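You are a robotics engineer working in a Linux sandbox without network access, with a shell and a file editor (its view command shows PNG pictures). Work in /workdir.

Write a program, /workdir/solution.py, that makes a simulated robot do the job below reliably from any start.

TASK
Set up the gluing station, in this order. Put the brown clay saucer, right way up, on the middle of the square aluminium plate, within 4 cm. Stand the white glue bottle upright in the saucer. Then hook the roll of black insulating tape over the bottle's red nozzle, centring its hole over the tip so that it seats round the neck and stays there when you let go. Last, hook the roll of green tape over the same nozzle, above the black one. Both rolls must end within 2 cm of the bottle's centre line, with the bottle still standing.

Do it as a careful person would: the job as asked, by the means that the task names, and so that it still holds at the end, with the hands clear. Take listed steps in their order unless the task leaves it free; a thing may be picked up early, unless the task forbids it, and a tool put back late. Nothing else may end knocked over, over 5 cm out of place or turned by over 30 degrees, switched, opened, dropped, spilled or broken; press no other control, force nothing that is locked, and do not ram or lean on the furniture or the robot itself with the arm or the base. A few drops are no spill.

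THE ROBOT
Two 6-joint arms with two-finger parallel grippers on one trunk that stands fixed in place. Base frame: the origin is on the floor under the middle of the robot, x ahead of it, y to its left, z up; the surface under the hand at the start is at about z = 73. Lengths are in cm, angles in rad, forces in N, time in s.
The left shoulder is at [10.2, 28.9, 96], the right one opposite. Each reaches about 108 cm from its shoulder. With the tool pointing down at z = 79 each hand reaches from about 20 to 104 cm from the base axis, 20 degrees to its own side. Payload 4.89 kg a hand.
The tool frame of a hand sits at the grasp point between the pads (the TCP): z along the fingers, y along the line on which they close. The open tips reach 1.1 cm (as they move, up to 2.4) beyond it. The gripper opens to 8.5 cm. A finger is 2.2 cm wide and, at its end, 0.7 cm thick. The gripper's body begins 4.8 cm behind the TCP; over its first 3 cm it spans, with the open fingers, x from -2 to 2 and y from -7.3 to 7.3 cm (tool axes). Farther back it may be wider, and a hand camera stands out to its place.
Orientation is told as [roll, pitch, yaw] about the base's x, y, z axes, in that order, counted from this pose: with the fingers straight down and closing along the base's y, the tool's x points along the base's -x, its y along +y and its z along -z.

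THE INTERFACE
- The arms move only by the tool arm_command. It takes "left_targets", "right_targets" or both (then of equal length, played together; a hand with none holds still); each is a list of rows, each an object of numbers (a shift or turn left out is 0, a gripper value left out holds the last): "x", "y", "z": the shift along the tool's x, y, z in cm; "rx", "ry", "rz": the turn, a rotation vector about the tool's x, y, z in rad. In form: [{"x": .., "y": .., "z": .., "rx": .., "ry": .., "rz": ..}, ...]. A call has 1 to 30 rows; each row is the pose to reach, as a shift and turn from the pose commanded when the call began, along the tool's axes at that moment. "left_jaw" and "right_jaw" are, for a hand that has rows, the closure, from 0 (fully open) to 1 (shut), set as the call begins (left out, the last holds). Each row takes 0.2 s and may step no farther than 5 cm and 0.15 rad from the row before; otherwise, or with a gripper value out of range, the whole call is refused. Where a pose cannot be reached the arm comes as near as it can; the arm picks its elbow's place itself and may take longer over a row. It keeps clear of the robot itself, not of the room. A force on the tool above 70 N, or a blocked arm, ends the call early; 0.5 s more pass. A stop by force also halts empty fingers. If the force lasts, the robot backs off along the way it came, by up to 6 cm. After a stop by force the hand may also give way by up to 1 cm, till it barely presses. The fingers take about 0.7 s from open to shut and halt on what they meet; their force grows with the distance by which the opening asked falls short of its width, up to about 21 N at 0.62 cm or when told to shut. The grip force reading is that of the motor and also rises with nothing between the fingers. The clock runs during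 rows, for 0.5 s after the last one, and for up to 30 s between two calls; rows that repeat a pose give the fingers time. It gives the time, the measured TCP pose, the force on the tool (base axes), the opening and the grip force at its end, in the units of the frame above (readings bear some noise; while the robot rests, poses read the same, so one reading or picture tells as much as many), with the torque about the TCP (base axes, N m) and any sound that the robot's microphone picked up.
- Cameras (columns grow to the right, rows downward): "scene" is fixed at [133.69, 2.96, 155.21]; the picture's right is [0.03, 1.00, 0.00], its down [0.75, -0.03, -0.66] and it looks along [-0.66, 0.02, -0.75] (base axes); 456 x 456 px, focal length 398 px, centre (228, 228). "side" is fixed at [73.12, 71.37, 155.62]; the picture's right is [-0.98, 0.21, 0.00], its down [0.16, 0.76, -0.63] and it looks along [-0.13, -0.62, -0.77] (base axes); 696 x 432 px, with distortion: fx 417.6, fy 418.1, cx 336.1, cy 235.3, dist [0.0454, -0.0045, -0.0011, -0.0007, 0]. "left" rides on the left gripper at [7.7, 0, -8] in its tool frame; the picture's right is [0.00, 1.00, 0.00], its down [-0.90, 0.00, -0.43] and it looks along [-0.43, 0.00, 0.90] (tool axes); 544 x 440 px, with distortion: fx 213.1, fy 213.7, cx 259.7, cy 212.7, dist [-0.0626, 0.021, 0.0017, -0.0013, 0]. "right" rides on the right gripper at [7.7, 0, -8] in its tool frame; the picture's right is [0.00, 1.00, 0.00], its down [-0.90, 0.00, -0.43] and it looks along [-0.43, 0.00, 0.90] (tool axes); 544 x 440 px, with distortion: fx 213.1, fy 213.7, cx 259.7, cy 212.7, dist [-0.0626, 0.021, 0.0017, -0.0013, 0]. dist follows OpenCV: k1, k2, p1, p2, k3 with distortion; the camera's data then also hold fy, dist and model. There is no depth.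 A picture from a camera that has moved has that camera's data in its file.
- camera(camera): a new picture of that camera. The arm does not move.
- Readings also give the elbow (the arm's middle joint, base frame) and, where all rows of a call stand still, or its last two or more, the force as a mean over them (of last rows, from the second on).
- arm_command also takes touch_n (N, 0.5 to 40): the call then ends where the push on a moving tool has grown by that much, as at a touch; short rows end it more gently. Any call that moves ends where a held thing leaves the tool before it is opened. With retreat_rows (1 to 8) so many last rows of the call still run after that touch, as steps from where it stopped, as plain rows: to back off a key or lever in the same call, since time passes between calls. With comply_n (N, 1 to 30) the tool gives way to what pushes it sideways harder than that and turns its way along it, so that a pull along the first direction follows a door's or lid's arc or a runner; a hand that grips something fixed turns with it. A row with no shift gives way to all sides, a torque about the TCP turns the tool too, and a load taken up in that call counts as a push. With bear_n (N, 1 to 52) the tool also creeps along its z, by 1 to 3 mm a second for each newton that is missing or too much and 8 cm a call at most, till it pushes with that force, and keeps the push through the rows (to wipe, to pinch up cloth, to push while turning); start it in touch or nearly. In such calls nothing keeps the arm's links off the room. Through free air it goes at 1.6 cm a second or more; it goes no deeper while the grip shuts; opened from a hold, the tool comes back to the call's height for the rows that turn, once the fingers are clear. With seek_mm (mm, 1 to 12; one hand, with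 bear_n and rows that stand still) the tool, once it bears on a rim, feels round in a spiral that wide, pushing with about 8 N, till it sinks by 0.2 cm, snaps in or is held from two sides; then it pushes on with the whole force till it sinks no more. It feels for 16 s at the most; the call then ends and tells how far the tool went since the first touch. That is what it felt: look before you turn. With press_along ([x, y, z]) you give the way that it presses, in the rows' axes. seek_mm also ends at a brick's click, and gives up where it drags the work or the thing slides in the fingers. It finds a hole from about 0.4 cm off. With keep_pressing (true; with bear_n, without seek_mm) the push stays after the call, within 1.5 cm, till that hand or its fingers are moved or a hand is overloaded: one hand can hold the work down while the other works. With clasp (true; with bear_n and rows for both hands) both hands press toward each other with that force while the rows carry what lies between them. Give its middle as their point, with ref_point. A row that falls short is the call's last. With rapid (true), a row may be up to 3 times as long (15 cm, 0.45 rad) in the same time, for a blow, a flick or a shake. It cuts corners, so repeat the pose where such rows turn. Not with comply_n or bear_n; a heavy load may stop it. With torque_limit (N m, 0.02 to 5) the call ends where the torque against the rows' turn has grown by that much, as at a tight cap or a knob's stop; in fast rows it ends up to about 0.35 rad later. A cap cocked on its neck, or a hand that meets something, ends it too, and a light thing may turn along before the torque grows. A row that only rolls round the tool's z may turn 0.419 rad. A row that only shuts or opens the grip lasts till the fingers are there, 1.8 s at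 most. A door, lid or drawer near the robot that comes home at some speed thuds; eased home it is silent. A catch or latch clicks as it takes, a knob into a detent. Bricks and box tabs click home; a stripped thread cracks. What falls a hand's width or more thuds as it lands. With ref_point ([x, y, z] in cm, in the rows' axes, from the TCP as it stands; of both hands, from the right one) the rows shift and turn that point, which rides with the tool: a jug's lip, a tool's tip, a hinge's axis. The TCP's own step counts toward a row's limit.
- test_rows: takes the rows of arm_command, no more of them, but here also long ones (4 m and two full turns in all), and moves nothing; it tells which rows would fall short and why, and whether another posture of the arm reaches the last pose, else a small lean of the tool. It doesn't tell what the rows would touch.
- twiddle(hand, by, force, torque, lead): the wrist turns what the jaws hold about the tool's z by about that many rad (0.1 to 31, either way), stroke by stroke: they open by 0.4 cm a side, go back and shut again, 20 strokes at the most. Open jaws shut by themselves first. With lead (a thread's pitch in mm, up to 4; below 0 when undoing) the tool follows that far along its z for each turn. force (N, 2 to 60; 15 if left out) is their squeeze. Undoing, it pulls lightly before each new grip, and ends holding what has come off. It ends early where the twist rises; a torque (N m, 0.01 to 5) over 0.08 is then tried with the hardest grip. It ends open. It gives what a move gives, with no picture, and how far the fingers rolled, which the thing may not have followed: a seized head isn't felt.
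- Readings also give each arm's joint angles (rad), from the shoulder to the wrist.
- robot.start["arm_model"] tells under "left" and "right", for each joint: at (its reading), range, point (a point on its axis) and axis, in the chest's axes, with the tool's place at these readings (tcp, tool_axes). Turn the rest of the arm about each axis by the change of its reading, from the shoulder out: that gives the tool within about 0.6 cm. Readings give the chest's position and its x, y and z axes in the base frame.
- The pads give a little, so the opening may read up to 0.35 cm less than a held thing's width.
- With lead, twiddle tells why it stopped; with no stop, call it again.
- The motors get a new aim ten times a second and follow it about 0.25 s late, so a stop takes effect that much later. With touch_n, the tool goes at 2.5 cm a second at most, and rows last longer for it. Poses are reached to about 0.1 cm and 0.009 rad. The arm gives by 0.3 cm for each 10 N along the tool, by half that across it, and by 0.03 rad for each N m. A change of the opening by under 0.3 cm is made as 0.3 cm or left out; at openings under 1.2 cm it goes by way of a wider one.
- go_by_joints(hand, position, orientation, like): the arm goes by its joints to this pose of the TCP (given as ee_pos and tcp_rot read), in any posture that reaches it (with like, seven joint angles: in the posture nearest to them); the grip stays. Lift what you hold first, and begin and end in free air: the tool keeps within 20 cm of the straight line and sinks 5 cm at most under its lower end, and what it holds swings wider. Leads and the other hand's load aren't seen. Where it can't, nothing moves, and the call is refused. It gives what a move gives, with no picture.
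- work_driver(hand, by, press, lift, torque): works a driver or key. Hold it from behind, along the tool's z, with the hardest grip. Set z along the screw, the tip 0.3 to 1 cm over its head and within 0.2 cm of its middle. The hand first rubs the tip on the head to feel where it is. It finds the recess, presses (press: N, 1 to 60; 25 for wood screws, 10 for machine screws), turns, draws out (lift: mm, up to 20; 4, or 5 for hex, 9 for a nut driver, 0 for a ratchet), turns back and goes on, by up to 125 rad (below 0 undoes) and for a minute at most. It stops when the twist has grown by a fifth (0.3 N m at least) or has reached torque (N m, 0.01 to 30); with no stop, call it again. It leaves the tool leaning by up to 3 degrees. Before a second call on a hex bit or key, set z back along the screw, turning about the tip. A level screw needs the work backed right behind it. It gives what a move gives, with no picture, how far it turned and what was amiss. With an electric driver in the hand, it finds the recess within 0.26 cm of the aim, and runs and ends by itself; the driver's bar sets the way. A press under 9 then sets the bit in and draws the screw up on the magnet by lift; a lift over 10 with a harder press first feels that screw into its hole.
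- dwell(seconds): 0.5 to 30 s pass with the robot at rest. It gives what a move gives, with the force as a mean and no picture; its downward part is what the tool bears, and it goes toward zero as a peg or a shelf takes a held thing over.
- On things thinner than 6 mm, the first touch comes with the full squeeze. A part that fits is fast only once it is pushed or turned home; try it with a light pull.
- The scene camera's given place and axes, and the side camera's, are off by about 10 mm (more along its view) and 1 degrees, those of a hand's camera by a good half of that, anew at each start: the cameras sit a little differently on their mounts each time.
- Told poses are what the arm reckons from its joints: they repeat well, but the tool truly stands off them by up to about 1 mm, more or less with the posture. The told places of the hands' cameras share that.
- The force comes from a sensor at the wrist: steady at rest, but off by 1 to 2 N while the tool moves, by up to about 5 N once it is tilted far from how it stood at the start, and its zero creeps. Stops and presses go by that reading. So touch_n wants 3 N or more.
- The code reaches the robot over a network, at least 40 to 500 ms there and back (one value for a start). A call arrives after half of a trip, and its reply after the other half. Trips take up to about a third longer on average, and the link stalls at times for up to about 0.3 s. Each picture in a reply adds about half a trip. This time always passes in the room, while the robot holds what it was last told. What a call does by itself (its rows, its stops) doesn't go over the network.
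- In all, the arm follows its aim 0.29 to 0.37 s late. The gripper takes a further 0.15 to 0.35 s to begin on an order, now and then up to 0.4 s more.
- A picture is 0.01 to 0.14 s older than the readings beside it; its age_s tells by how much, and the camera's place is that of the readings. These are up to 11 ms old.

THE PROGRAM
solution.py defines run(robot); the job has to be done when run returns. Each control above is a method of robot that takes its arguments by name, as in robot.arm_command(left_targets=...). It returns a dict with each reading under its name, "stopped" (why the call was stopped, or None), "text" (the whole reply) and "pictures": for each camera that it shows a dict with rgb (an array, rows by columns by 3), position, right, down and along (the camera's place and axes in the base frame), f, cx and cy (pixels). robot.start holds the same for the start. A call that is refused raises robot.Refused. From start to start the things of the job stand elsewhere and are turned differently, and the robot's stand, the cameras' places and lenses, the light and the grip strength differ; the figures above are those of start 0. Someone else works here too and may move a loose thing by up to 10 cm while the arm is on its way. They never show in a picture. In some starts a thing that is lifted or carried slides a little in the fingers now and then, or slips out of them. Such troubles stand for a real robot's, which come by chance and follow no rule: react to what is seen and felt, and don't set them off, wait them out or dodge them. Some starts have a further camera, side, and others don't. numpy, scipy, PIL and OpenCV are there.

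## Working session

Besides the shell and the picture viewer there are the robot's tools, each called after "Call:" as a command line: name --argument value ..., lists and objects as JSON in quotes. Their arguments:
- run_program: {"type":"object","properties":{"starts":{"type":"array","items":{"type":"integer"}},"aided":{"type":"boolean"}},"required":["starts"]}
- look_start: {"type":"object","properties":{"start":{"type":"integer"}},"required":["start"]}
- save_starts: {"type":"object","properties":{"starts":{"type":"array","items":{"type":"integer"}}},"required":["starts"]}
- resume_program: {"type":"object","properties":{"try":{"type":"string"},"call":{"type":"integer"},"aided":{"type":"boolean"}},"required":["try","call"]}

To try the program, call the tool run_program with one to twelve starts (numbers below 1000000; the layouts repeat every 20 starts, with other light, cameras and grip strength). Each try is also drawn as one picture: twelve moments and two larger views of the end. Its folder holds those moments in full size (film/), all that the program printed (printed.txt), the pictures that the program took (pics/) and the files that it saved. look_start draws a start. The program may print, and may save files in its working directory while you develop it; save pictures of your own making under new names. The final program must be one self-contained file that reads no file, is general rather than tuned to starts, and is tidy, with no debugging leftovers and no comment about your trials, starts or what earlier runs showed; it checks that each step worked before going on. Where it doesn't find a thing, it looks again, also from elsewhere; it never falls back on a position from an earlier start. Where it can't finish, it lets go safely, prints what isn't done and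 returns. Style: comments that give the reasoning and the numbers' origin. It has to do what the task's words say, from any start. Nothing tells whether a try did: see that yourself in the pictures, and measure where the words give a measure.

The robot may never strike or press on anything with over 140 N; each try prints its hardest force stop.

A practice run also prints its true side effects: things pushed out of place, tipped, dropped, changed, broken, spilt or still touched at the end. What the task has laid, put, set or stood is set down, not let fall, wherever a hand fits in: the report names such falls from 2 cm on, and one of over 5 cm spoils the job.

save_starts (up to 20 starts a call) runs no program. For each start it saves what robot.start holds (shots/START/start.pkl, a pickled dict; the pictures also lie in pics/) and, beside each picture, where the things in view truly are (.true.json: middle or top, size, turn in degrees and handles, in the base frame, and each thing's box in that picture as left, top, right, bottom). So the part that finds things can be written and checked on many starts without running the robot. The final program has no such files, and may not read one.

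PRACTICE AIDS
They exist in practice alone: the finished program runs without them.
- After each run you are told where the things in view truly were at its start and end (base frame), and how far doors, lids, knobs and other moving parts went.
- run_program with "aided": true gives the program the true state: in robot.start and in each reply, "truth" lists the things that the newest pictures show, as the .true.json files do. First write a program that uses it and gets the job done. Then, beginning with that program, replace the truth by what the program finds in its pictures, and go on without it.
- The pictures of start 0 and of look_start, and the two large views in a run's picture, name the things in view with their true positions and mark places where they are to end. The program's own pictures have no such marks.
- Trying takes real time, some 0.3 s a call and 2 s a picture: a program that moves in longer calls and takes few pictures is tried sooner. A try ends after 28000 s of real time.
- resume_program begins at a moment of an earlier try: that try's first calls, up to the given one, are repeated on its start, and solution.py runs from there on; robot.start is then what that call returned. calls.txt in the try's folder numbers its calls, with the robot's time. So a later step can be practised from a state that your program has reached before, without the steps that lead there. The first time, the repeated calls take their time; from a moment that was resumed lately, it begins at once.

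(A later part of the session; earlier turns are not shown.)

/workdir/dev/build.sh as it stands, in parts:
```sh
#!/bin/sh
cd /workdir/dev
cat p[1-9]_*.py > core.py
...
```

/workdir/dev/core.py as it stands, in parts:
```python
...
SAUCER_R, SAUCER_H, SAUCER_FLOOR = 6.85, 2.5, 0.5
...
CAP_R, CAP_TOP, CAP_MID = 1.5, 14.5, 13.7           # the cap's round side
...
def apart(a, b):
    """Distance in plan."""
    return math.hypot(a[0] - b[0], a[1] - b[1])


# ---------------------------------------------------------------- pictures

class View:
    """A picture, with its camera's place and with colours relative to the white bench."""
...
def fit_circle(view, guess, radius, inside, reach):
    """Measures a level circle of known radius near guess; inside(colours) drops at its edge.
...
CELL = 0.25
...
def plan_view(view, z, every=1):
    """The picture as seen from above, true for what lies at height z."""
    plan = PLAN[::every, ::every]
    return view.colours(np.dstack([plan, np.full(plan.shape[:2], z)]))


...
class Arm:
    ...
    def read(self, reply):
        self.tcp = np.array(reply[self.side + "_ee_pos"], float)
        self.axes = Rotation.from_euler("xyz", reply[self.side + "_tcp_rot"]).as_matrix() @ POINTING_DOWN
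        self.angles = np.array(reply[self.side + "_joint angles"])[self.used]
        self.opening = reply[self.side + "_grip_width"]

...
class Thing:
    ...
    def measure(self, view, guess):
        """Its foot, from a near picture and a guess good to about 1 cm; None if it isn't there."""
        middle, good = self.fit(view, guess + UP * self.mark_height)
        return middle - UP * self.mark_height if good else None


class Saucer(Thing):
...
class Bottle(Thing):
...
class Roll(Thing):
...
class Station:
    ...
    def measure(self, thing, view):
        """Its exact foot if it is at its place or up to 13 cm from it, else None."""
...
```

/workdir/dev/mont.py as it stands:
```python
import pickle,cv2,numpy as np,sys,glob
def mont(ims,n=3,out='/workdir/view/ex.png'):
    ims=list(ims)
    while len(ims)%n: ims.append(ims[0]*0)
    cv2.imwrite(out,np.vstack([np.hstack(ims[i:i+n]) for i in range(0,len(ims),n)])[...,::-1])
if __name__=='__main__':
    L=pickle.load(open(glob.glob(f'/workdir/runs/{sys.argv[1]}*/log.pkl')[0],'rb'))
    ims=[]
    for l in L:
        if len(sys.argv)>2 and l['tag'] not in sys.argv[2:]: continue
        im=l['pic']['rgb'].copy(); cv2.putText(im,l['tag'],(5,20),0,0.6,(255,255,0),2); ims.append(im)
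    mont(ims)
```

View /workdir/runs/006_start13/film.png

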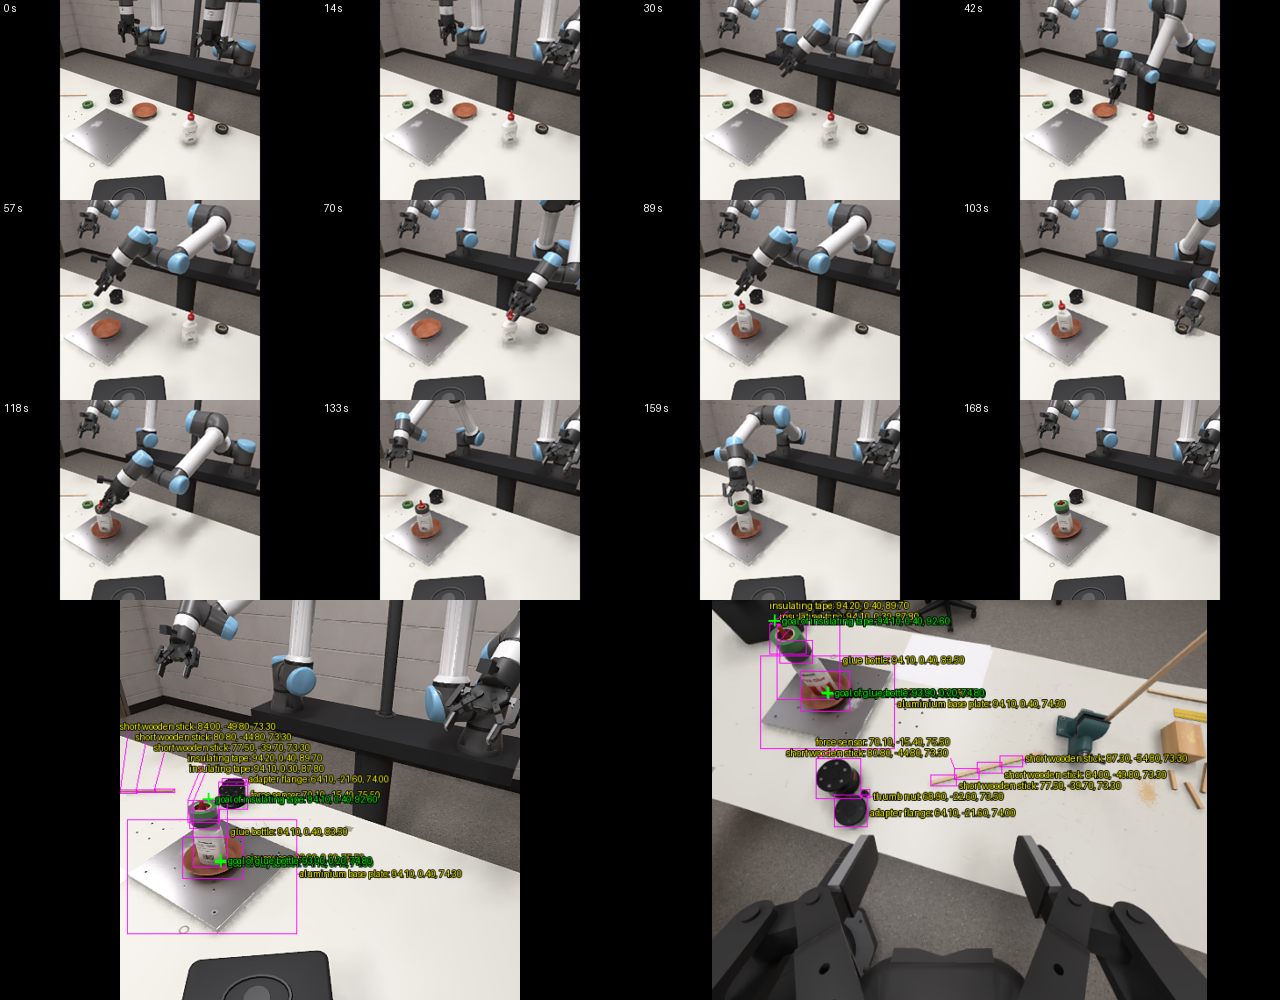

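Call:
run_program --starts '[2,3,5,8,10,14,16,18]' --aided true

```text
start 2: the program ran to its end; ended at 353 s after 211 calls; force stops 0; side effects: none; picture: runs/007_start2/film.png
truly, at the start (base frame, cm): clay saucer middle [52.8, 0.2, 74.2], turned 88.0 degrees; aluminium base plate top [84.1, 0.4, 74.3], turned 0.0 degrees; glue bottle middle [75.0, 23.9, 81.7], turned -152.0 degrees; plant saucer top [52.8, 0.2, 73.5], turned 88.0 degrees; insulating tape middle [52.0, 34.8, 73.9], turned 7.0 degrees; insulating tape middle [71.8, -38.0, 73.9], turned 103.0 degrees; force sensor middle [60.1, -15.4, 75.5], turned 10.0 degrees; adapter flange middle [54.1, -21.6, 74.0], turned 0.0 degrees; thumb nut middle [58.9, -22.6, 73.5], turned 0.0 degrees
truly, at the end (base frame, cm): clay saucer middle [83.8, 0.4, 75.5], turned 63.0 degrees; aluminium base plate top [84.1, 0.4, 74.3], turned 0.0 degrees; glue bottle middle [84.0, 0.5, 83.5], turned -178.0 degrees; plant saucer top [83.8, 0.4, 74.8], turned 63.0 degrees; insulating tape middle [52.0, 34.8, 73.9], turned 7.0 degrees; insulating tape middle [71.8, -38.0, 73.9], turned 103.0 degrees; short wooden stick middle [67.5, -39.7, 73.3], turned to 0.0 degrees (shut 0.0, open 100.0); short wooden stick middle [70.8, -44.8, 73.3], turned to 0.0 degrees (shut 0.0, open 100.0); short wooden stick middle [74.0, -49.8, 73.3], turned -57.0 degrees; short wooden stick middle [77.3, -54.8, 73.3], turned to -0.0 degrees (shut 0.0, open 100.0); thumb nut middle [58.9, -22.6, 73.5], turned 0.0 degrees; long wooden stick middle [88.5, -72.8, 98.2], turned to -0.0 degrees (shut 0.0, open 100.0); adapter flange middle [54.1, -21.6, 74.0], turned 0.0 degrees; short wooden stick middle [80.5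, -59.9, 73.3], turned to -0.0 degrees (shut 0.0, open 100.0); long wooden stick middle [88.5, -72.8, 92.6], turned to -0.0 degrees (shut 0.0, open 100.0); vice handle middle [80.1, -70.6, 78.0], turned to 708.4 degrees (shut 0.0, open 4368.0)
truly, parts that move: sensor case lid turns from 0 (shut) to 105 (open) degrees: -0 at the start, -0 to -0 on the way, -0 at the end; short wooden stick turns from 0 (shut) to 100 (open) degrees: 0 at the start, 0 to 0 on the way, 0 at the end; short wooden stick turns from 0 (shut) to 100 (open) degrees: 0 at the start, 0 to 0 on the way, 0 at the end; short wooden stick turns from 0 (shut) to 100 (open) degrees: -0 at the start, -0 to -0 on the way, -0 at the end; short wooden stick turns from 0 (shut) to 100 (open) degrees: -0 at the start, -0 to -0 on the way, -0 at the end; vice handle turns from 0 (shut) to 4368 (open) degrees: 708.4 at the start, 708.4 to 708.4 on the way, 708.4 at the end; long wooden stick turns from 0 (shut) to 100 (open) degrees: -0 at the start, -0 to -0 on the way, -0 at the end; long wooden stick turns from 0 (shut) to 100 (open) degrees: -0 at the start, -0 to -0 on the way, -0 at the end
The saucer: it has been moved.
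Not done: the glue bottle: every try failed

start 3: the program ran to its end; ended at 216 s after 108 calls; force stops 0; side effects: none; picture: runs/007_start3/film.png
truly, at the start (base frame, cm): clay saucer middle [65.5, 11.6, 74.2], turned 38.0 degrees; aluminium base plate top [94.1, 5.4, 74.3], turned 0.0 degrees; glue bottle middle [84.9, 35.3, 81.7], turned -70.0 degrees; plant saucer top [65.5, 11.6, 73.5], turned 38.0 degrees; insulating tape middle [77.7, 44.8, 73.9], turned 44.0 degrees; insulating tape middle [65.5, -34.1, 73.9], turned -17.0 degrees; adapter flange middle [64.1, -16.6, 74.0], turned 0.0 degrees; force sensor middle [70.1, -10.4, 75.5], turned 10.0 degrees; thumb nut middle [68.9, -17.6, 73.5], turned 0.0 degrees
truly, at the end (base frame, cm): clay saucer middle [93.8, 5.3, 75.5], turned 11.0 degrees; aluminium base plate top [94.1, 5.4, 74.3], turned 0.0 degrees; glue bottle middle [94.0, 5.1, 83.5], turned -88.0 degrees; plant saucer top [93.8, 5.3, 74.8], turned 11.0 degrees; insulating tape middle [94.0, 5.1, 87.8], turned -1.0 degrees; insulating tape middle [94.0, 5.0, 89.7], turned 3.0 degrees; short wooden stick middle [77.5, -34.7, 73.3], turned to 0.0 degrees (shut 0.0, open 100.0); short wooden stick middle [80.8, -39.8, 73.3], turned to 0.0 degrees (shut 0.0, open 100.0); short wooden stick middle [84.0, -44.8, 73.3], turned -57.0 degrees; short wooden stick middle [87.3, -49.8, 73.3], turned to -0.0 degrees (shut 0.0, open 100.0); adapter flange middle [64.1, -16.6, 74.0], turned 0.0 degrees; thumb nut middle [68.9, -17.6, 73.5], turned 0.0 degrees; long wooden stick middle [98.5, -67.8, 103.8], turned 0.0 degrees; long wooden stick middle [98.5, -67.8, 109.4], turned to 0.0 degrees (shut 0.0, open 100.0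); long wooden stick middle [98.5, -67.8, 98.2], turned to -0.0 degrees (shut 0.0, open 100.0)
truly, parts that move: short wooden stick turns from 0 (shut) to 100 (open) degrees: 0 at the start, 0 to 0 on the way, 0 at the end; short wooden stick turns from 0 (shut) to 100 (open) degrees: 0 at the start, 0 to 0 on the way, 0 at the end; short wooden stick turns from 0 (shut) to 100 (open) degrees: -0 at the start, -0 to -0 on the way, -0 at the end; short wooden stick turns from 0 (shut) to 100 (open) degrees: -0 at the start, -0 to -0 on the way, -0 at the end; long wooden stick turns from 0 (shut) to 100 (open) degrees: 0 at the start, 0 to 0 on the way, 0 at the end; long wooden stick turns from 0 (shut) to 100 (open) degrees: -0 at the start, -0 to -0 on the way, -0 at the end; short wooden stick turns from 0 (shut) to 100 (open) degrees: 0 at the start, 0 to 0 on the way, 0 at the end; sensor case lid turns from 0 (shut) to 105 (open) degrees: -0 at the start, -0 to -0 on the way, -0 at the end
The saucer: it has been moved.

start 5: the program ran to its end; ended at 331 s after 196 calls; force stops 0; side effects: none; picture: runs/007_start5/film.png
truly, at the start (base frame, cm): clay saucer middle [72.9, 1.2, 74.2], turned -161.0 degrees; aluminium base plate top [94.1, 0.4, 74.3], turned 0.0 degrees; glue bottle middle [97.4, 44.4, 81.7], turned 8.0 degrees; plant saucer top [72.9, 1.2, 73.5], turned -161.0 degrees; insulating tape middle [72.4, 29.4, 73.9], turned 144.0 degrees; insulating tape middle [100.3, -35.7, 73.9], turned 68.0 degrees; adapter flange middle [64.1, -21.6, 74.0], turned 0.0 degrees; force sensor middle [70.1, -15.4, 75.5], turned 10.0 degrees; thumb nut middle [68.9, -22.6, 73.5], turned 0.0 degrees
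truly, at the end (base frame, cm): clay saucer middle [94.4, 0.5, 75.5], turned 174.0 degrees; aluminium base plate top [94.1, 0.4, 74.3], turned 0.0 degrees; glue bottle middle [94.1, 0.4, 83.5], turned -18.0 degrees; plant saucer top [94.4, 0.5, 74.8], turned 174.0 degrees; insulating tape middle [72.4, 29.4, 73.9], turned 144.0 degrees; insulating tape middle [100.3, -35.7, 73.9], turned 68.0 degrees; short wooden stick middle [77.5, -39.7, 73.3], turned to 0.0 degrees (shut 0.0, open 100.0); short wooden stick middle [80.8, -44.8, 73.3], turned to 0.0 degrees (shut 0.0, open 100.0); adapter flange middle [64.1, -21.6, 74.0], turned 0.0 degrees; short wooden stick middle [84.0, -49.8, 73.3], turned -57.0 degrees; thumb nut middle [68.9, -22.6, 73.5], turned 0.0 degrees; short wooden stick middle [87.3, -54.8, 73.3], turned to -0.0 degrees (shut 0.0, open 100.0); force sensor middle [70.1, -15.4, 75.5], turned 10.0 degrees
truly, parts that move: short wooden stick turns from 0 (shut) to 100 (open) degrees: 0 at the start, 0 to 0 on the way, 0 at the end; short wooden stick turns from 0 (shut) to 100 (open) degrees: 0 at the start, 0 to 0 on the way, 0 at the end; short wooden stick turns from 0 (shut) to 100 (open) degrees: -0 at the start, -0 to -0 on the way, -0 at the end; short wooden stick turns from 0 (shut) to 100 (open) degrees: -0 at the start, -0 to -0 on the way, -0 at the end; sensor case lid turns from 0 (shut) to 105 (open) degrees: -0 at the start, -0 to -0 on the way, -0 at the end
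The glue bottle: it slipped out of the fingers.
The glue bottle: it slipped out of the fingers.
Not done: the glue bottle: every try failed

start 8: the program ran to its end; ended at 322 s after 194 calls; force stops 0; side effects: none; picture: runs/007_start8/film.png
truly, at the start (base frame, cm): clay saucer middle [58.3, 5.6, 74.2], turned 105.0 degrees; aluminium base plate top [84.1, 0.4, 74.3], turned 0.0 degrees; glue bottle middle [74.2, 23.1, 81.7], turned -160.0 degrees; plant saucer top [58.3, 5.6, 73.5], turned 105.0 degrees; insulating tape middle [58.4, 33.6, 73.9], turned -178.0 degrees; insulating tape middle [73.8, -20.5, 73.9], turned -2.0 degrees; force sensor middle [60.1, -15.4, 75.5], turned 10.0 degrees; adapter flange middle [54.1, -21.6, 74.0], turned 0.0 degrees; thumb nut middle [58.9, -22.6, 73.5], turned 0.0 degrees
truly, at the end (base frame, cm): clay saucer middle [83.7, 0.3, 75.5], turned 70.0 degrees; aluminium base plate top [84.1, 0.4, 74.3], turned 0.0 degrees; glue bottle middle [83.6, 0.4, 83.5], turned -166.0 degrees; plant saucer top [83.7, 0.3, 74.8], turned 70.0 degrees; insulating tape middle [58.4, 33.6, 73.9], turned -178.0 degrees; insulating tape middle [73.8, -20.5, 73.9], turned -2.0 degrees; short wooden stick middle [67.5, -39.7, 73.3], turned to 0.0 degrees (shut 0.0, open 100.0); short wooden stick middle [70.8, -44.8, 73.3], turned to 0.0 degrees (shut 0.0, open 100.0); short wooden stick middle [74.0, -49.8, 73.3], turned -57.0 degrees; short wooden stick middle [77.3, -54.8, 73.3], turned to -0.0 degrees (shut 0.0, open 100.0); long wooden stick middle [88.5, -72.8, 98.2], turned to -0.0 degrees (shut 0.0, open 100.0); thumb nut middle [58.9, -22.6, 73.5], turned 0.0 degrees; adapter flange middle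 [54.1, -21.6, 74.0], turned 0.0 degrees; short wooden stick middle [80.5, -59.9, 73.3], turned to -0.0 degrees (shut 0.0, open 100.0); long wooden stick middle [88.5, -72.8, 92.6], turned to -0.0 degrees (shut 0.0, open 100.0); vice handle middle [80.1, -70.6, 78.0], turned to 708.4 degrees (shut 0.0, open 4368.0)
truly, parts that move: sensor case lid turns from 0 (shut) to 105 (open) degrees: -0 at the start, -0 to -0 on the way, -0 at the end; short wooden stick turns from 0 (shut) to 100 (open) degrees: 0 at the start, 0 to 0 on the way, 0 at the end; short wooden stick turns from 0 (shut) to 100 (open) degrees: 0 at the start, 0 to 0 on the way, 0 at the end; short wooden stick turns from 0 (shut) to 100 (open) degrees: 0 at the start, 0 to 0 on the way, 0 at the end; short wooden stick turns from 0 (shut) to 100 (open) degrees: -0 at the start, -0 to -0 on the way, -0 at the end; short wooden stick turns from 0 (shut) to 100 (open) degrees: -0 at the start, -0 to -0 on the way, -0 at the end; vice handle turns from 0 (shut) to 4368 (open) degrees: 708.4 at the start, 708.4 to 708.4 on the way, 708.4 at the end; long wooden stick turns from 0 (shut) to 100 (open) degrees: -0 at the start, -0 to -0 on the way, -0 at the end
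Not done: the glue bottle: every try failed

start 10: the program ran to its end; ended at 416 s after 197 calls; force stops 0; side effects: none; picture: runs/007_start10/film.png
truly, at the start (base frame, cm): clay saucer middle [63.8, 10.1, 74.2], turned -79.0 degrees; aluminium base plate top [94.1, 5.4, 74.3], turned 0.0 degrees; glue bottle middle [84.2, 49.9, 81.7], turned -147.0 degrees; plant saucer top [63.8, 10.1, 73.5], turned -79.0 degrees; insulating tape middle [63.7, 45.0, 73.9], turned 39.0 degrees; insulating tape middle [89.4, -23.5, 73.9], turned -159.0 degrees; adapter flange middle [64.1, -16.6, 74.0], turned 0.0 degrees; force sensor middle [70.1, -10.4, 75.5], turned 10.0 degrees
truly, at the end (base frame, cm): clay saucer middle [93.5, 5.1, 75.5], turned -3.0 degrees; aluminium base plate top [94.1, 5.4, 74.3], turned 0.0 degrees; glue bottle middle [93.5, 5.1, 83.5], turned -179.0 degrees; plant saucer top [93.5, 5.1, 74.8], turned -3.0 degrees; insulating tape middle [63.7, 45.0, 73.9], turned 39.0 degrees; insulating tape middle [89.4, -23.5, 73.9], turned -159.0 degrees; short wooden stick middle [77.5, -34.7, 73.3], turned to 0.0 degrees (shut 0.0, open 100.0); short wooden stick middle [80.8, -39.8, 73.3], turned to 0.0 degrees (shut 0.0, open 100.0); short wooden stick middle [84.0, -44.8, 73.3], turned -57.0 degrees; short wooden stick middle [87.3, -49.8, 73.3], turned to -0.0 degrees (shut 0.0, open 100.0); adapter flange middle [64.1, -16.6, 74.0], turned 0.0 degrees; thumb nut middle [68.9, -17.6, 73.5], turned 0.0 degrees; long wooden stick middle [98.5, -67.8, 103.8], turned 0.0 degrees; long wooden stick middle [98.5, -67.8, 98.2], turned to -0.0 degrees (shut 0.0, open 100.0)
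truly, parts that move: short wooden stick turns from 0 (shut) to 100 (open) degrees: 0 at the start, 0 to 0 on the way, 0 at the end; short wooden stick turns from 0 (shut) to 100 (open) degrees: 0 at the start, 0 to 0 on the way, 0 at the end; short wooden stick turns from 0 (shut) to 100 (open) degrees: -0 at the start, -0 to -0 on the way, -0 at the end; short wooden stick turns from 0 (shut) to 100 (open) degrees: -0 at the start, -0 to -0 on the way, -0 at the end; vice handle turns from 0 (shut) to 4368 (open) degrees: 708.4 at the start, 708.4 to 708.4 on the way, 708.4 at the end; long wooden stick turns from 0 (shut) to 100 (open) degrees: -0 at the start, -0 to -0 on the way, -0 at the end; long wooden stick turns from 0 (shut) to 100 (open) degrees: 0 at the start, 0 to 0 on the way, 0 at the end; long wooden stick turns from 0 (shut) to 100 (open) degrees: -0 at the start, -0 to -0 on the way, -0 at the end
The glue bottle: it slipped out of the fingers.
Not done: the glue bottle: every try failed

start 14: the program ran to its end; ended at 200 s after 105 calls; force stops 0; side effects: none; picture: runs/007_start14/film.png
truly, at the start (base frame, cm): clay saucer middle [66.8, 3.5, 74.2], turned 153.0 degrees; aluminium base plate top [89.1, 0.4, 74.3], turned 0.0 degrees; glue bottle middle [90.6, 25.5, 81.7], turned 165.0 degrees; plant saucer top [66.8, 3.5, 73.5], turned 153.0 degrees; insulating tape middle [66.7, 43.7, 73.9], turned 145.0 degrees; insulating tape middle [89.9, -36.6, 73.9], turned -101.0 degrees; adapter flange middle [59.1, -21.6, 74.0], turned 0.0 degrees; force sensor middle [65.1, -15.4, 75.5], turned 10.0 degrees; thumb nut middle [63.9, -22.6, 73.5], turned 0.0 degrees; short wooden stick middle [72.5, -39.7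, 73.3], turned to 0.0 degrees (shut 0.0, open 100.0)
truly, at the end (base frame, cm): clay saucer middle [89.5, 0.9, 75.5], turned 132.0 degrees; aluminium base plate top [89.1, 0.4, 74.3], turned 0.0 degrees; glue bottle middle [89.4, 0.8, 83.5], turned 150.0 degrees; plant saucer top [89.5, 0.9, 74.8], turned 132.0 degrees; insulating tape middle [89.4, 0.8, 87.8], turned 117.0 degrees; insulating tape middle [89.4, 0.8, 89.7], turned -78.0 degrees; short wooden stick middle [72.5, -39.7, 73.3], turned to 0.0 degrees (shut 0.0, open 100.0); short wooden stick middle [75.8, -44.8, 73.3], turned to 0.0 degrees (shut 0.0, open 100.0); short wooden stick middle [79.0, -49.8, 73.3], turned -57.0 degrees; adapter flange middle [59.1, -21.6, 74.0], turned 0.0 degrees; thumb nut middle [63.9, -22.6, 73.5], turned 0.0 degrees; short wooden stick middle [82.3, -54.8, 73.3], turned to -0.0 degrees (shut 0.0, open 100.0); long wooden stick middle [93.5, -72.8, 103.8], turned 0.0 degrees; long wooden stick middle [93.5, -72.8, 109.4], turned to 0.0 degrees (shut 0.0, open 100.0); force sensor middle [65.1, -15.4, 75.5], turned 10.0 degrees; long wooden stick middle [93.5, -72.8, 98.2], turned to -0.0 degrees (shut 0.0, open 100.0)
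truly, parts that move: short wooden stick turns from 0 (shut) to 100 (open) degrees: 0 at the start, 0 to 0 on the way, 0 at the end; sensor case lid turns from 0 (shut) to 105 (open) degrees: -0 at the start, -0 to -0 on the way, -0 at the end; short wooden stick turns from 0 (shut) to 100 (open) degrees: 0 at the start, 0 to 0 on the way, 0 at the end; short wooden stick turns from 0 (shut) to 100 (open) degrees: 0 at the start, 0 to 0 on the way, 0 at the end; short wooden stick turns from 0 (shut) to 100 (open) degrees: -0 at the start, -0 to -0 on the way, -0 at the end; short wooden stick turns from 0 (shut) to 100 (open) degrees: -0 at the start, -0 to -0 on the way, -0 at the end; long wooden stick turns from 0 (shut) to 100 (open) degrees: 0 at the start, 0 to 0 on the way, 0 at the end; long wooden stick turns from 0 (shut) to 100 (open) degrees: -0 at the start, -0 to -0 on the way, -0 at the end
The saucer: it has been moved.

start 16: the program ran to its end; ended at 164 s after 93 calls; force stops 0; side effects: none; picture: runs/007_start16/film.png
truly, at the start (base frame, cm): clay saucer middle [63.6, 11.8, 74.2], turned -24.0 degrees; aluminium base plate top [89.1, 5.4, 74.3], turned 0.0 degrees; glue bottle middle [95.0, 31.8, 81.7], turned -46.0 degrees; plant saucer top [63.6, 11.8, 73.5], turned -24.0 degrees; insulating tape middle [57.7, 33.0, 73.9], turned -57.0 degrees; insulating tape middle [70.6, -29.0, 73.9], turned -54.0 degrees; force sensor middle [65.1, -10.4, 75.5], turned 10.0 degrees; adapter flange middle [59.1, -16.6, 74.0], turned 0.0 degrees; thumb nut middle [63.9, -17.6, 73.5], turned 0.0 degrees; short wooden stick middle [72.5, -34.7, 73.3], turned to 0.0 degrees (shut 0.0, open 100.0)
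truly, at the end (base frame, cm): clay saucer middle [89.0, 5.8, 75.5], turned -37.0 degrees; aluminium base plate top [89.1, 5.4, 74.3], turned 0.0 degrees; glue bottle middle [88.9, 5.9, 83.5], turned -64.0 degrees; plant saucer top [89.0, 5.8, 74.8], turned -37.0 degrees; insulating tape middle [88.9, 5.9, 87.8], turned -81.0 degrees; insulating tape middle [89.0, 5.9, 89.7], turned -65.0 degrees; short wooden stick middle [72.6, -34.8, 73.3], turned to 0.0 degrees (shut 0.0, open 100.0); short wooden stick middle [75.8, -39.8, 73.3], turned to 0.0 degrees (shut 0.0, open 100.0); short wooden stick middle [79.1, -44.9, 73.3], turned -57.0 degrees; short wooden stick middle [82.3, -49.9, 73.3], turned to -0.0 degrees (shut 0.0, open 100.0); long wooden stick middle [93.5, -67.8, 103.8], turned 0.0 degrees; long wooden stick middle [93.5, -67.8, 98.2], turned to -0.0 degrees (shut 0.0, open 100.0); long wooden stick middle [93.5, -67.8, 92.6], turned to -0.0 degrees (shut 0.0, open 100.0); vice handle middle [85.1, -65.6, 78.0], turned to 708.4 degrees (shut 0.0, open 4368.0); short wooden stick middle [85.6, -55.0, 73.3], turned to -0.0 degrees (shut 0.0, open 100.0); adapter flange middle [59.1, -16.6, 74.0], turned 0.0 degrees
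truly, parts that move: short wooden stick turns from 0 (shut) to 100 (open) degrees: 0 at the start, 0 to 0 on the way, 0 at the end; sensor case lid turns from 0 (shut) to 105 (open) degrees: -0 at the start, -0 to -0 on the way, -0 at the end; short wooden stick turns from 0 (shut) to 100 (open) degrees: 0 at the start, 0 to 0 on the way, 0 at the end; short wooden stick turns from 0 (shut) to 100 (open) degrees: 0 at the start, 0 to 0 on the way, 0 at the end; short wooden stick turns from 0 (shut) to 100 (open) degrees: -0 at the start, -0 to -0 on the way, -0 at the end; short wooden stick turns from 0 (shut) to 100 (open) degrees: -0 at the start, -0 to -0 on the way, -0 at the end; long wooden stick turns from 0 (shut) to 100 (open) degrees: -0 at the start, -0 to -0 on the way, -0 at the end; vice handle turns from 0 (shut) to 4368 (open) degrees: 708.4 at the start, 708.4 to 708.4 on the way, 708.4 at the end

start 18: the program ran to its end; ended at 192 s after 94 calls; force stops 0; side effects: none; picture: runs/007_start18/film.png
truly, at the start (base frame, cm): clay saucer middle [68.2, -1.6, 74.2], turned -115.0 degrees; aluminium base plate top [89.1, -4.6, 74.3], turned 0.0 degrees; glue bottle middle [80.6, 33.7, 81.7], turned 121.0 degrees; plant saucer top [68.2, -1.6, 73.5], turned -115.0 degrees; insulating tape middle [82.1, 21.8, 73.9], turned 111.0 degrees; insulating tape middle [96.8, -26.2, 73.9], turned -14.0 degrees; force sensor middle [65.1, -20.4, 75.5], turned 10.0 degrees; adapter flange middle [59.1, -26.6, 74.0], turned 0.0 degrees; thumb nut middle [63.9, -27.6, 73.5], turned 0.0 degrees
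truly, at the end (base frame, cm): clay saucer middle [89.2, -4.6, 75.5], turned -111.0 degrees; aluminium base plate top [89.1, -4.6, 74.3], turned 0.0 degrees; glue bottle middle [89.2, -4.6, 83.5], turned 98.0 degrees; plant saucer top [89.2, -4.6, 74.8], turned -111.0 degrees; insulating tape middle [89.2, -4.6, 87.8], turned 90.0 degrees; insulating tape middle [89.2, -4.6, 89.7], turned 9.0 degrees; short wooden stick middle [72.5, -44.7, 73.3], turned to 0.0 degrees (shut 0.0, open 100.0); short wooden stick middle [75.8, -49.8, 73.3], turned to 0.0 degrees (shut 0.0, open 100.0); adapter flange middle [59.1, -26.6, 74.0], turned 0.0 degrees; thumb nut middle [63.9, -27.6, 73.5], turned 0.0 degrees; short wooden stick middle [79.0, -54.8, 73.3], turned -57.0 degrees; force sensor middle [65.1, -20.4, 75.5], turned 10.0 degrees; short wooden stick middle [82.3, -59.8, 73.3], turned to -0.0 degrees (shut 0.0, open 100.0)
truly, parts that move: sensor case lid turns from 0 (shut) to 105 (open) degrees: -0 at the start, -0 to -0 on the way, -0 at the end; short wooden stick turns from 0 (shut) to 100 (open) degrees: 0 at the start, 0 to 0 on the way, 0 at the end; short wooden stick turns from 0 (shut) to 100 (open) degrees: 0 at the start, 0 to 0 on the way, 0 at the end; short wooden stick turns from 0 (shut) to 100 (open) degrees: -0 at the start, -0 to -0 on the way, -0 at the end; short wooden stick turns from 0 (shut) to 100 (open) degrees: -0 at the start, -0 to -0 on the way, -0 at the end
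```

```bash
cd /workdir; cat > dev/t_map.py <<'EOF'
import sys; sys.path.insert(0,'/workdir/dev')
import glob,pickle
exec(open('/workdir/dev/core.py').read())
from mont import mont
ims=[]
for d in sys.argv[1:]:
    D=pickle.load(open(glob.glob(f'/workdir/runs/{d}')[0]+'/log.pkl','rb'))
    v=View(D['start']['pictures']['scene'])
    r=[l for l in D['log'] if l['cam']=='right'][0]; v2=View(r['pic'],D['mounts']['right'])
    a=plan_view(v,73); b=plan_view(v2,73); a=np.where(np.isnan(a),b,a)
    im=(np.clip(np.nan_to_num(a)*200,0,255)).astype(np.uint8)
    col=cv2.applyColorMap(np.arange(256,dtype=np.uint8)[None],cv2.COLORMAP_JET)[0,:,::-1]
    for x,y,t,_ in D['clutter']: cv2.circle(im,(int((y+72)/CELL),int((x-40)/CELL)),1,tuple(map(int,col[min(255,int((t-73)*12.7))])),-1)
    cv2.putText(im,d,(5,15),0,.5,(255,255,0)); ims.append(im)
mont(ims,3)
EOF
python3 dev/t_map.py 006_start13 007_start{2,3,5,8,10,14,16,18}
```

```text
(no output)
```

```bash
cd /workdir; cat > dev/t_meas.py <<'EOF'
import sys,glob,pickle
exec(open('/workdir/dev/core.py').read())
np.set_printoptions(precision=2,suppress=True,linewidth=200)
TH={'clay saucer':Saucer('s'),'glue bottle':Bottle('b')}; RB=Roll('k',black,.25); RG=Roll('g',green,.12)
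for d in sorted(sum((glob.glob(f'/workdir/runs/{a}*') for a in sys.argv[1:]),[])):
    D=pickle.load(open(d+'/log.pkl','rb')); E={}
    for l in D['log']:
        if l['cam'] not in D['mounts'] or not l['truth']: continue
        v=View(l['pic'],D['mounts'][l['cam']])
        for t in l['truth']:
            if t.get('tilt',9)>2 or t['name'] not in('clay saucer','glue bottle','insulating tape'): continue
            c=np.array(t['centre'],float); c[2]=t['foot_top_z'][0]
            if apart(c,v.place)>3 or v.place[2]<c[2]: continue
            for th in ([TH[t['name']]] if t['name'] in TH else [RB,RG]):
                D_=v.place[2]-c[2]-th.mark_height
                if th.name=='s' and D_<25: continue
                f=th.measure(v,c+[.3,-.3,0])
                if f is not None: E.setdefault((th.name,'far' if D_>28 else 'mid' if D_>17 else 'near'),[]).append(f-c)
    print(d[-11:],' '.join(f"{k[0]}{k[1][0]}:{np.median(e,0)[2]:+.2f}/{np.hypot(*np.array(e).T[:2]).max():.2f}" for k,e in sorted(E.items())))
EOF
python3 dev/t_meas.py 006 007; grep "watch glue" runs/007_start2/out.txt | head -8
```

```text
006_start13 bm:-0.50/0.18 bn:+0.01/0.13 gf:+0.62/0.15 gm:-0.01/0.12 gn:+0.10/0.16 kf:+0.35/0.15 km:-0.04/0.13 kn:+0.05/0.16 sf:-0.47/0.23
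007_start10 bm:-1.13/0.27 bn:-0.29/0.25 sf:-0.83/0.29
007_start14 bm:-0.64/0.18 bn:-0.04/0.10 gf:+0.84/0.35 gm:+0.13/0.20 gn:+0.10/0.17 kf:+0.29/0.15 km:-0.08/0.19 kn:+0.05/0.17 sf:-0.17/0.36
007_start16 bm:-0.32/0.19 bn:+0.06/0.12 gf:+0.12/0.04 gm:-0.06/0.09 gn:+0.02/0.23 kf:+0.18/0.26 km:-0.15/0.19 kn:+0.01/0.11 sf:-0.28/0.28
007_start18 bm:-0.53/0.17 bn:+0.03/0.15 gf:+0.25/0.06 gm:-0.09/0.15 gn:+0.03/0.15 kf:+0.57/0.14 km:-0.05/0.15 kn:+0.08/0.11 sf:-0.41/0.15
/007_start2 bm:-1.29/0.28 bn:-0.31/0.24 sf:-1.05/0.34
/007_start3 bm:-0.34/0.18 bn:+0.09/0.18 gf:+0.34/0.10 gm:-0.07/0.21 gn:+0.01/0.22 kf:+0.32/0.20 km:-0.01/0.17 kn:+0.11/0.16 sf:-0.26/0.25
/007_start5 bm:-0.92/0.15 bn:-0.03/0.18 sf:-0.77/0.12 sm:-0.39/0.12
/007_start8 bm:-0.83/0.23 bn:+0.08/0.25 sf:-0.75/0.19 sm:-0.35/0.17
    watch glue bottle [75.11 23.78 71.64]
    watch glue bottle [75.15 23.75 71.77]
    watch glue bottle [75.06 23.79 72.39]
    watch glue bottle [75.03 23.82 73.  ]
    watch glue bottle [84.03  0.26 73.53]
    watch glue bottle [84.11  0.2  73.55]
    watch glue bottle [84.01  0.22 74.27]
    watch glue bottle [84.03  0.24 74.54]
```

View /workdir/view/ex.png

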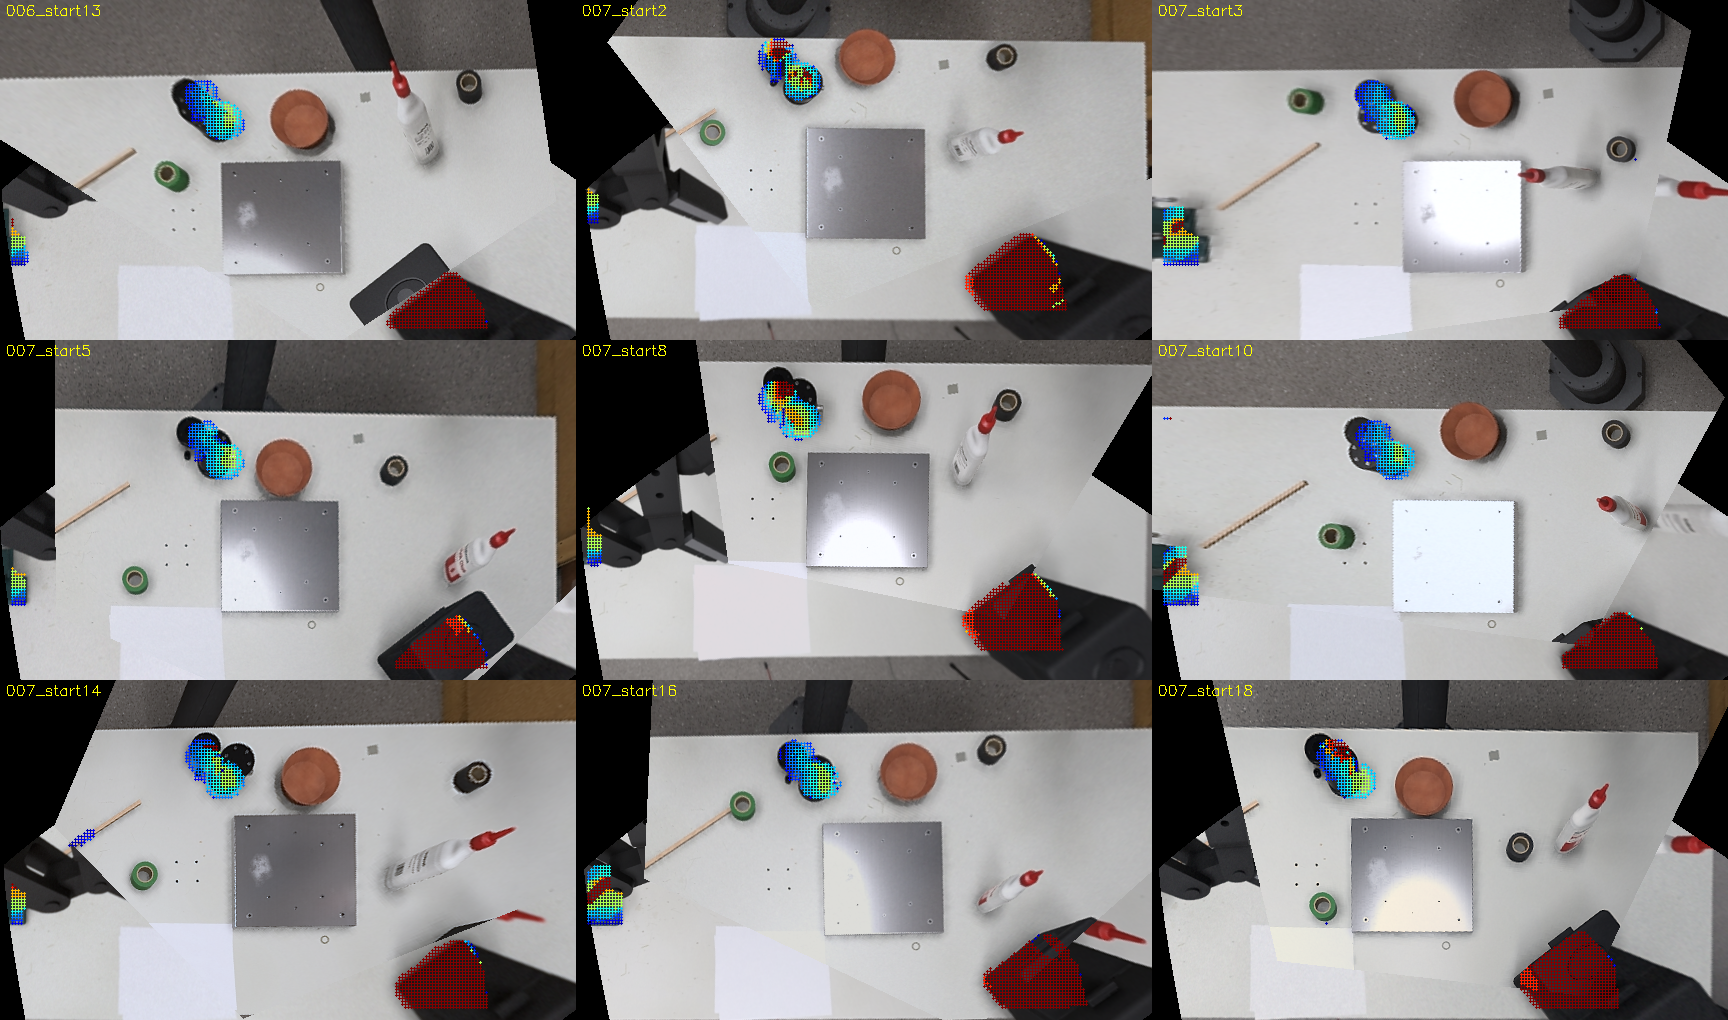

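```bash
cd /workdir; cat > dev/t_meas2.py <<'EOF'
import sys,glob,pickle
exec(open('/workdir/dev/core.py').read())
np.set_printoptions(precision=2,suppress=True,linewidth=200)
F={'r-g':lambda c:c[...,0]-c[...,1],'-g':lambda c:-c[...,1],'r-b':lambda c:c[...,0]-c[...,2],'-g2':lambda c:-c[...,1]**2}
for d in sorted(sum((glob.glob(f'/workdir/runs/{a}*') for a in sys.argv[1:]),[])):
    D=pickle.load(open(d+'/log.pkl','rb')); E={}
    for l in D['log']:
        if l['cam'] not in D['mounts'] or not l['truth']: continue
        v=View(l['pic'],D['mounts'][l['cam']])
        for t in l['truth']:
            if t.get('tilt',9)>2 or t['name'] not in('clay saucer','glue bottle'): continue
            c=np.array(t['centre'],float); b=t['name'][0]=='g'; c[2]=t['foot_top_z'][0]+(CAP_TOP if b else SAUCER_H)
            D_=v.place[2]-c[2]
            if apart(c,v.place)>3 or D_<5 or (not b and D_<25): continue
            for n,f in F.items():
                if n!='r-g' and ('hook' in l['who'] or n=='r-b'): continue
                m,sh=fit_circle(v,c+[.3,-.3,0],CAP_R if b else SAUCER_R,f,1 if b else 1.5)
                E.setdefault((t['name'][0]+('h' if 'hook' in l['who'] else 'f' if D_>28 else 'm' if D_>17 else 'n'),n),[]).append(np.r_[m-c,sh])
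    print(d[-8:],' '.join(f"{k[0]}{k[1]}:{np.median(e,0)[2]:+.2f}/{np.array(e)[:,3].min():.1f}" for k,e in sorted(E.items())))
EOF
python3 dev/t_meas2.py 006 007
python3 - <<'EOF'
import sys; sys.path.insert(0,'/workdir/dev')
import pickle,cv2,numpy as np
from mont import mont
ims=[]
for s in (2,10,3,13):
    import glob
    D=pickle.load(open(glob.glob(f'/workdir/runs/00[67]_start{s}')[0]+'/log.pkl','rb'))
    L=[l for l in D['log'] if l['cam']=='left']
    sel=[l for l in L if 'put_bottle' in l['who']][:1]
    i=L.index(sel[0]) if False else [k for k,l in enumerate(L) if 'put_bottle' in l['who']][0]
    for l in (L[i-1],L[i],L[i+1]):
        ims.append(cv2.resize(l['pic']['rgb'][150:400,135:385],None,fx=1.6,fy=1.6,interpolation=cv2.INTER_CUBIC))
mont(ims,3)
EOF
```

```text
_start13 cf-g:+0.33/1.0 cf-g2:+0.48/1.0 cfr-g:+0.37/1.0 chr-g:-1.58/0.0 ghr-g:-0.26/1.0 gm-g:-0.35/1.0 gm-g2:+0.01/1.0 gmr-g:-0.59/0.0 gn-g:+0.06/0.6 gn-g2:+0.17/0.6 gnr-g:-0.03/1.0
_start10 cf-g:+0.11/0.9 cf-g2:+0.30/0.9 cfr-g:+0.15/1.0 gm-g:-0.83/1.0 gm-g2:-0.38/1.0 gmr-g:-1.10/1.0 gn-g:-0.24/0.6 gn-g2:-0.12/0.4 gnr-g:-0.33/1.0
_start14 cf-g:+0.45/1.0 cf-g2:+0.59/1.0 cfr-g:+0.48/1.0 chr-g:-0.11/0.4 ghr-g:-0.15/1.0 gm-g:-0.28/1.0 gm-g2:+0.05/1.0 gmr-g:-0.49/0.0 gn-g:+0.09/0.7 gn-g2:+0.22/0.6 gnr-g:+0.01/1.0
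_start16 cf-g:+0.44/1.0 cf-g2:+0.54/1.0 cfr-g:+0.43/1.0 chr-g:+0.00/0.0 ghr-g:-0.26/1.0 gm-g:-0.17/1.0 gm-g2:+0.08/1.0 gmr-g:-0.45/0.0 gn-g:+0.08/0.7 gn-g2:+0.17/0.6 gnr-g:-0.04/1.0
_start18 cf-g:+0.39/1.0 cf-g2:+0.56/1.0 cfr-g:+0.39/0.9 chr-g:-0.03/0.0 ghr-g:-0.28/0.9 gm-g:-0.30/0.9 gm-g2:+0.02/1.0 gmr-g:-0.58/0.0 gn-g:+0.10/0.6 gn-g2:+0.19/0.6 gnr-g:-0.01/1.0
7_start2 cf-g:+0.04/1.0 cf-g2:+0.28/0.9 cfr-g:+0.07/1.0 gm-g:-0.96/1.0 gm-g2:-0.44/1.0 gmr-g:-1.23/1.0 gn-g:-0.28/0.5 gn-g2:-0.11/0.4 gnr-g:-0.34/1.0
7_start3 cf-g:+0.49/1.0 cf-g2:+0.64/1.0 cfr-g:+0.50/1.0 chr-g:-0.58/0.0 ghr-g:-0.18/0.9 gm-g:-0.24/1.0 gm-g2:+0.09/1.0 gmr-g:-0.48/0.0 gn-g:+0.16/0.4 gn-g2:+0.26/0.5 gnr-g:+0.07/1.0
7_start5 cf-g:+0.28/1.0 cf-g2:+0.54/1.0 cfr-g:+0.26/1.0 cm-g:+0.28/1.0 cm-g2:+0.45/1.0 cmr-g:+0.31/1.0 gm-g:-0.64/1.0 gm-g2:-0.16/1.0 gmr-g:-0.91/1.0 gn-g:+0.01/0.5 gn-g2:+0.15/0.5 gnr-g:-0.07/1.0
7_start8 cf-g:+0.27/1.0 cf-g2:+0.54/1.0 cfr-g:+0.23/1.0 cm-g:+0.28/1.0 cm-g2:+0.46/1.0 cmr-g:+0.30/1.0 gm-g:-0.60/0.9 gm-g2:-0.11/0.9 gmr-g:-0.83/1.0 gn-g:+0.05/0.4 gn-g2:+0.21/0.4 gnr-g:+0.04/1.0
```

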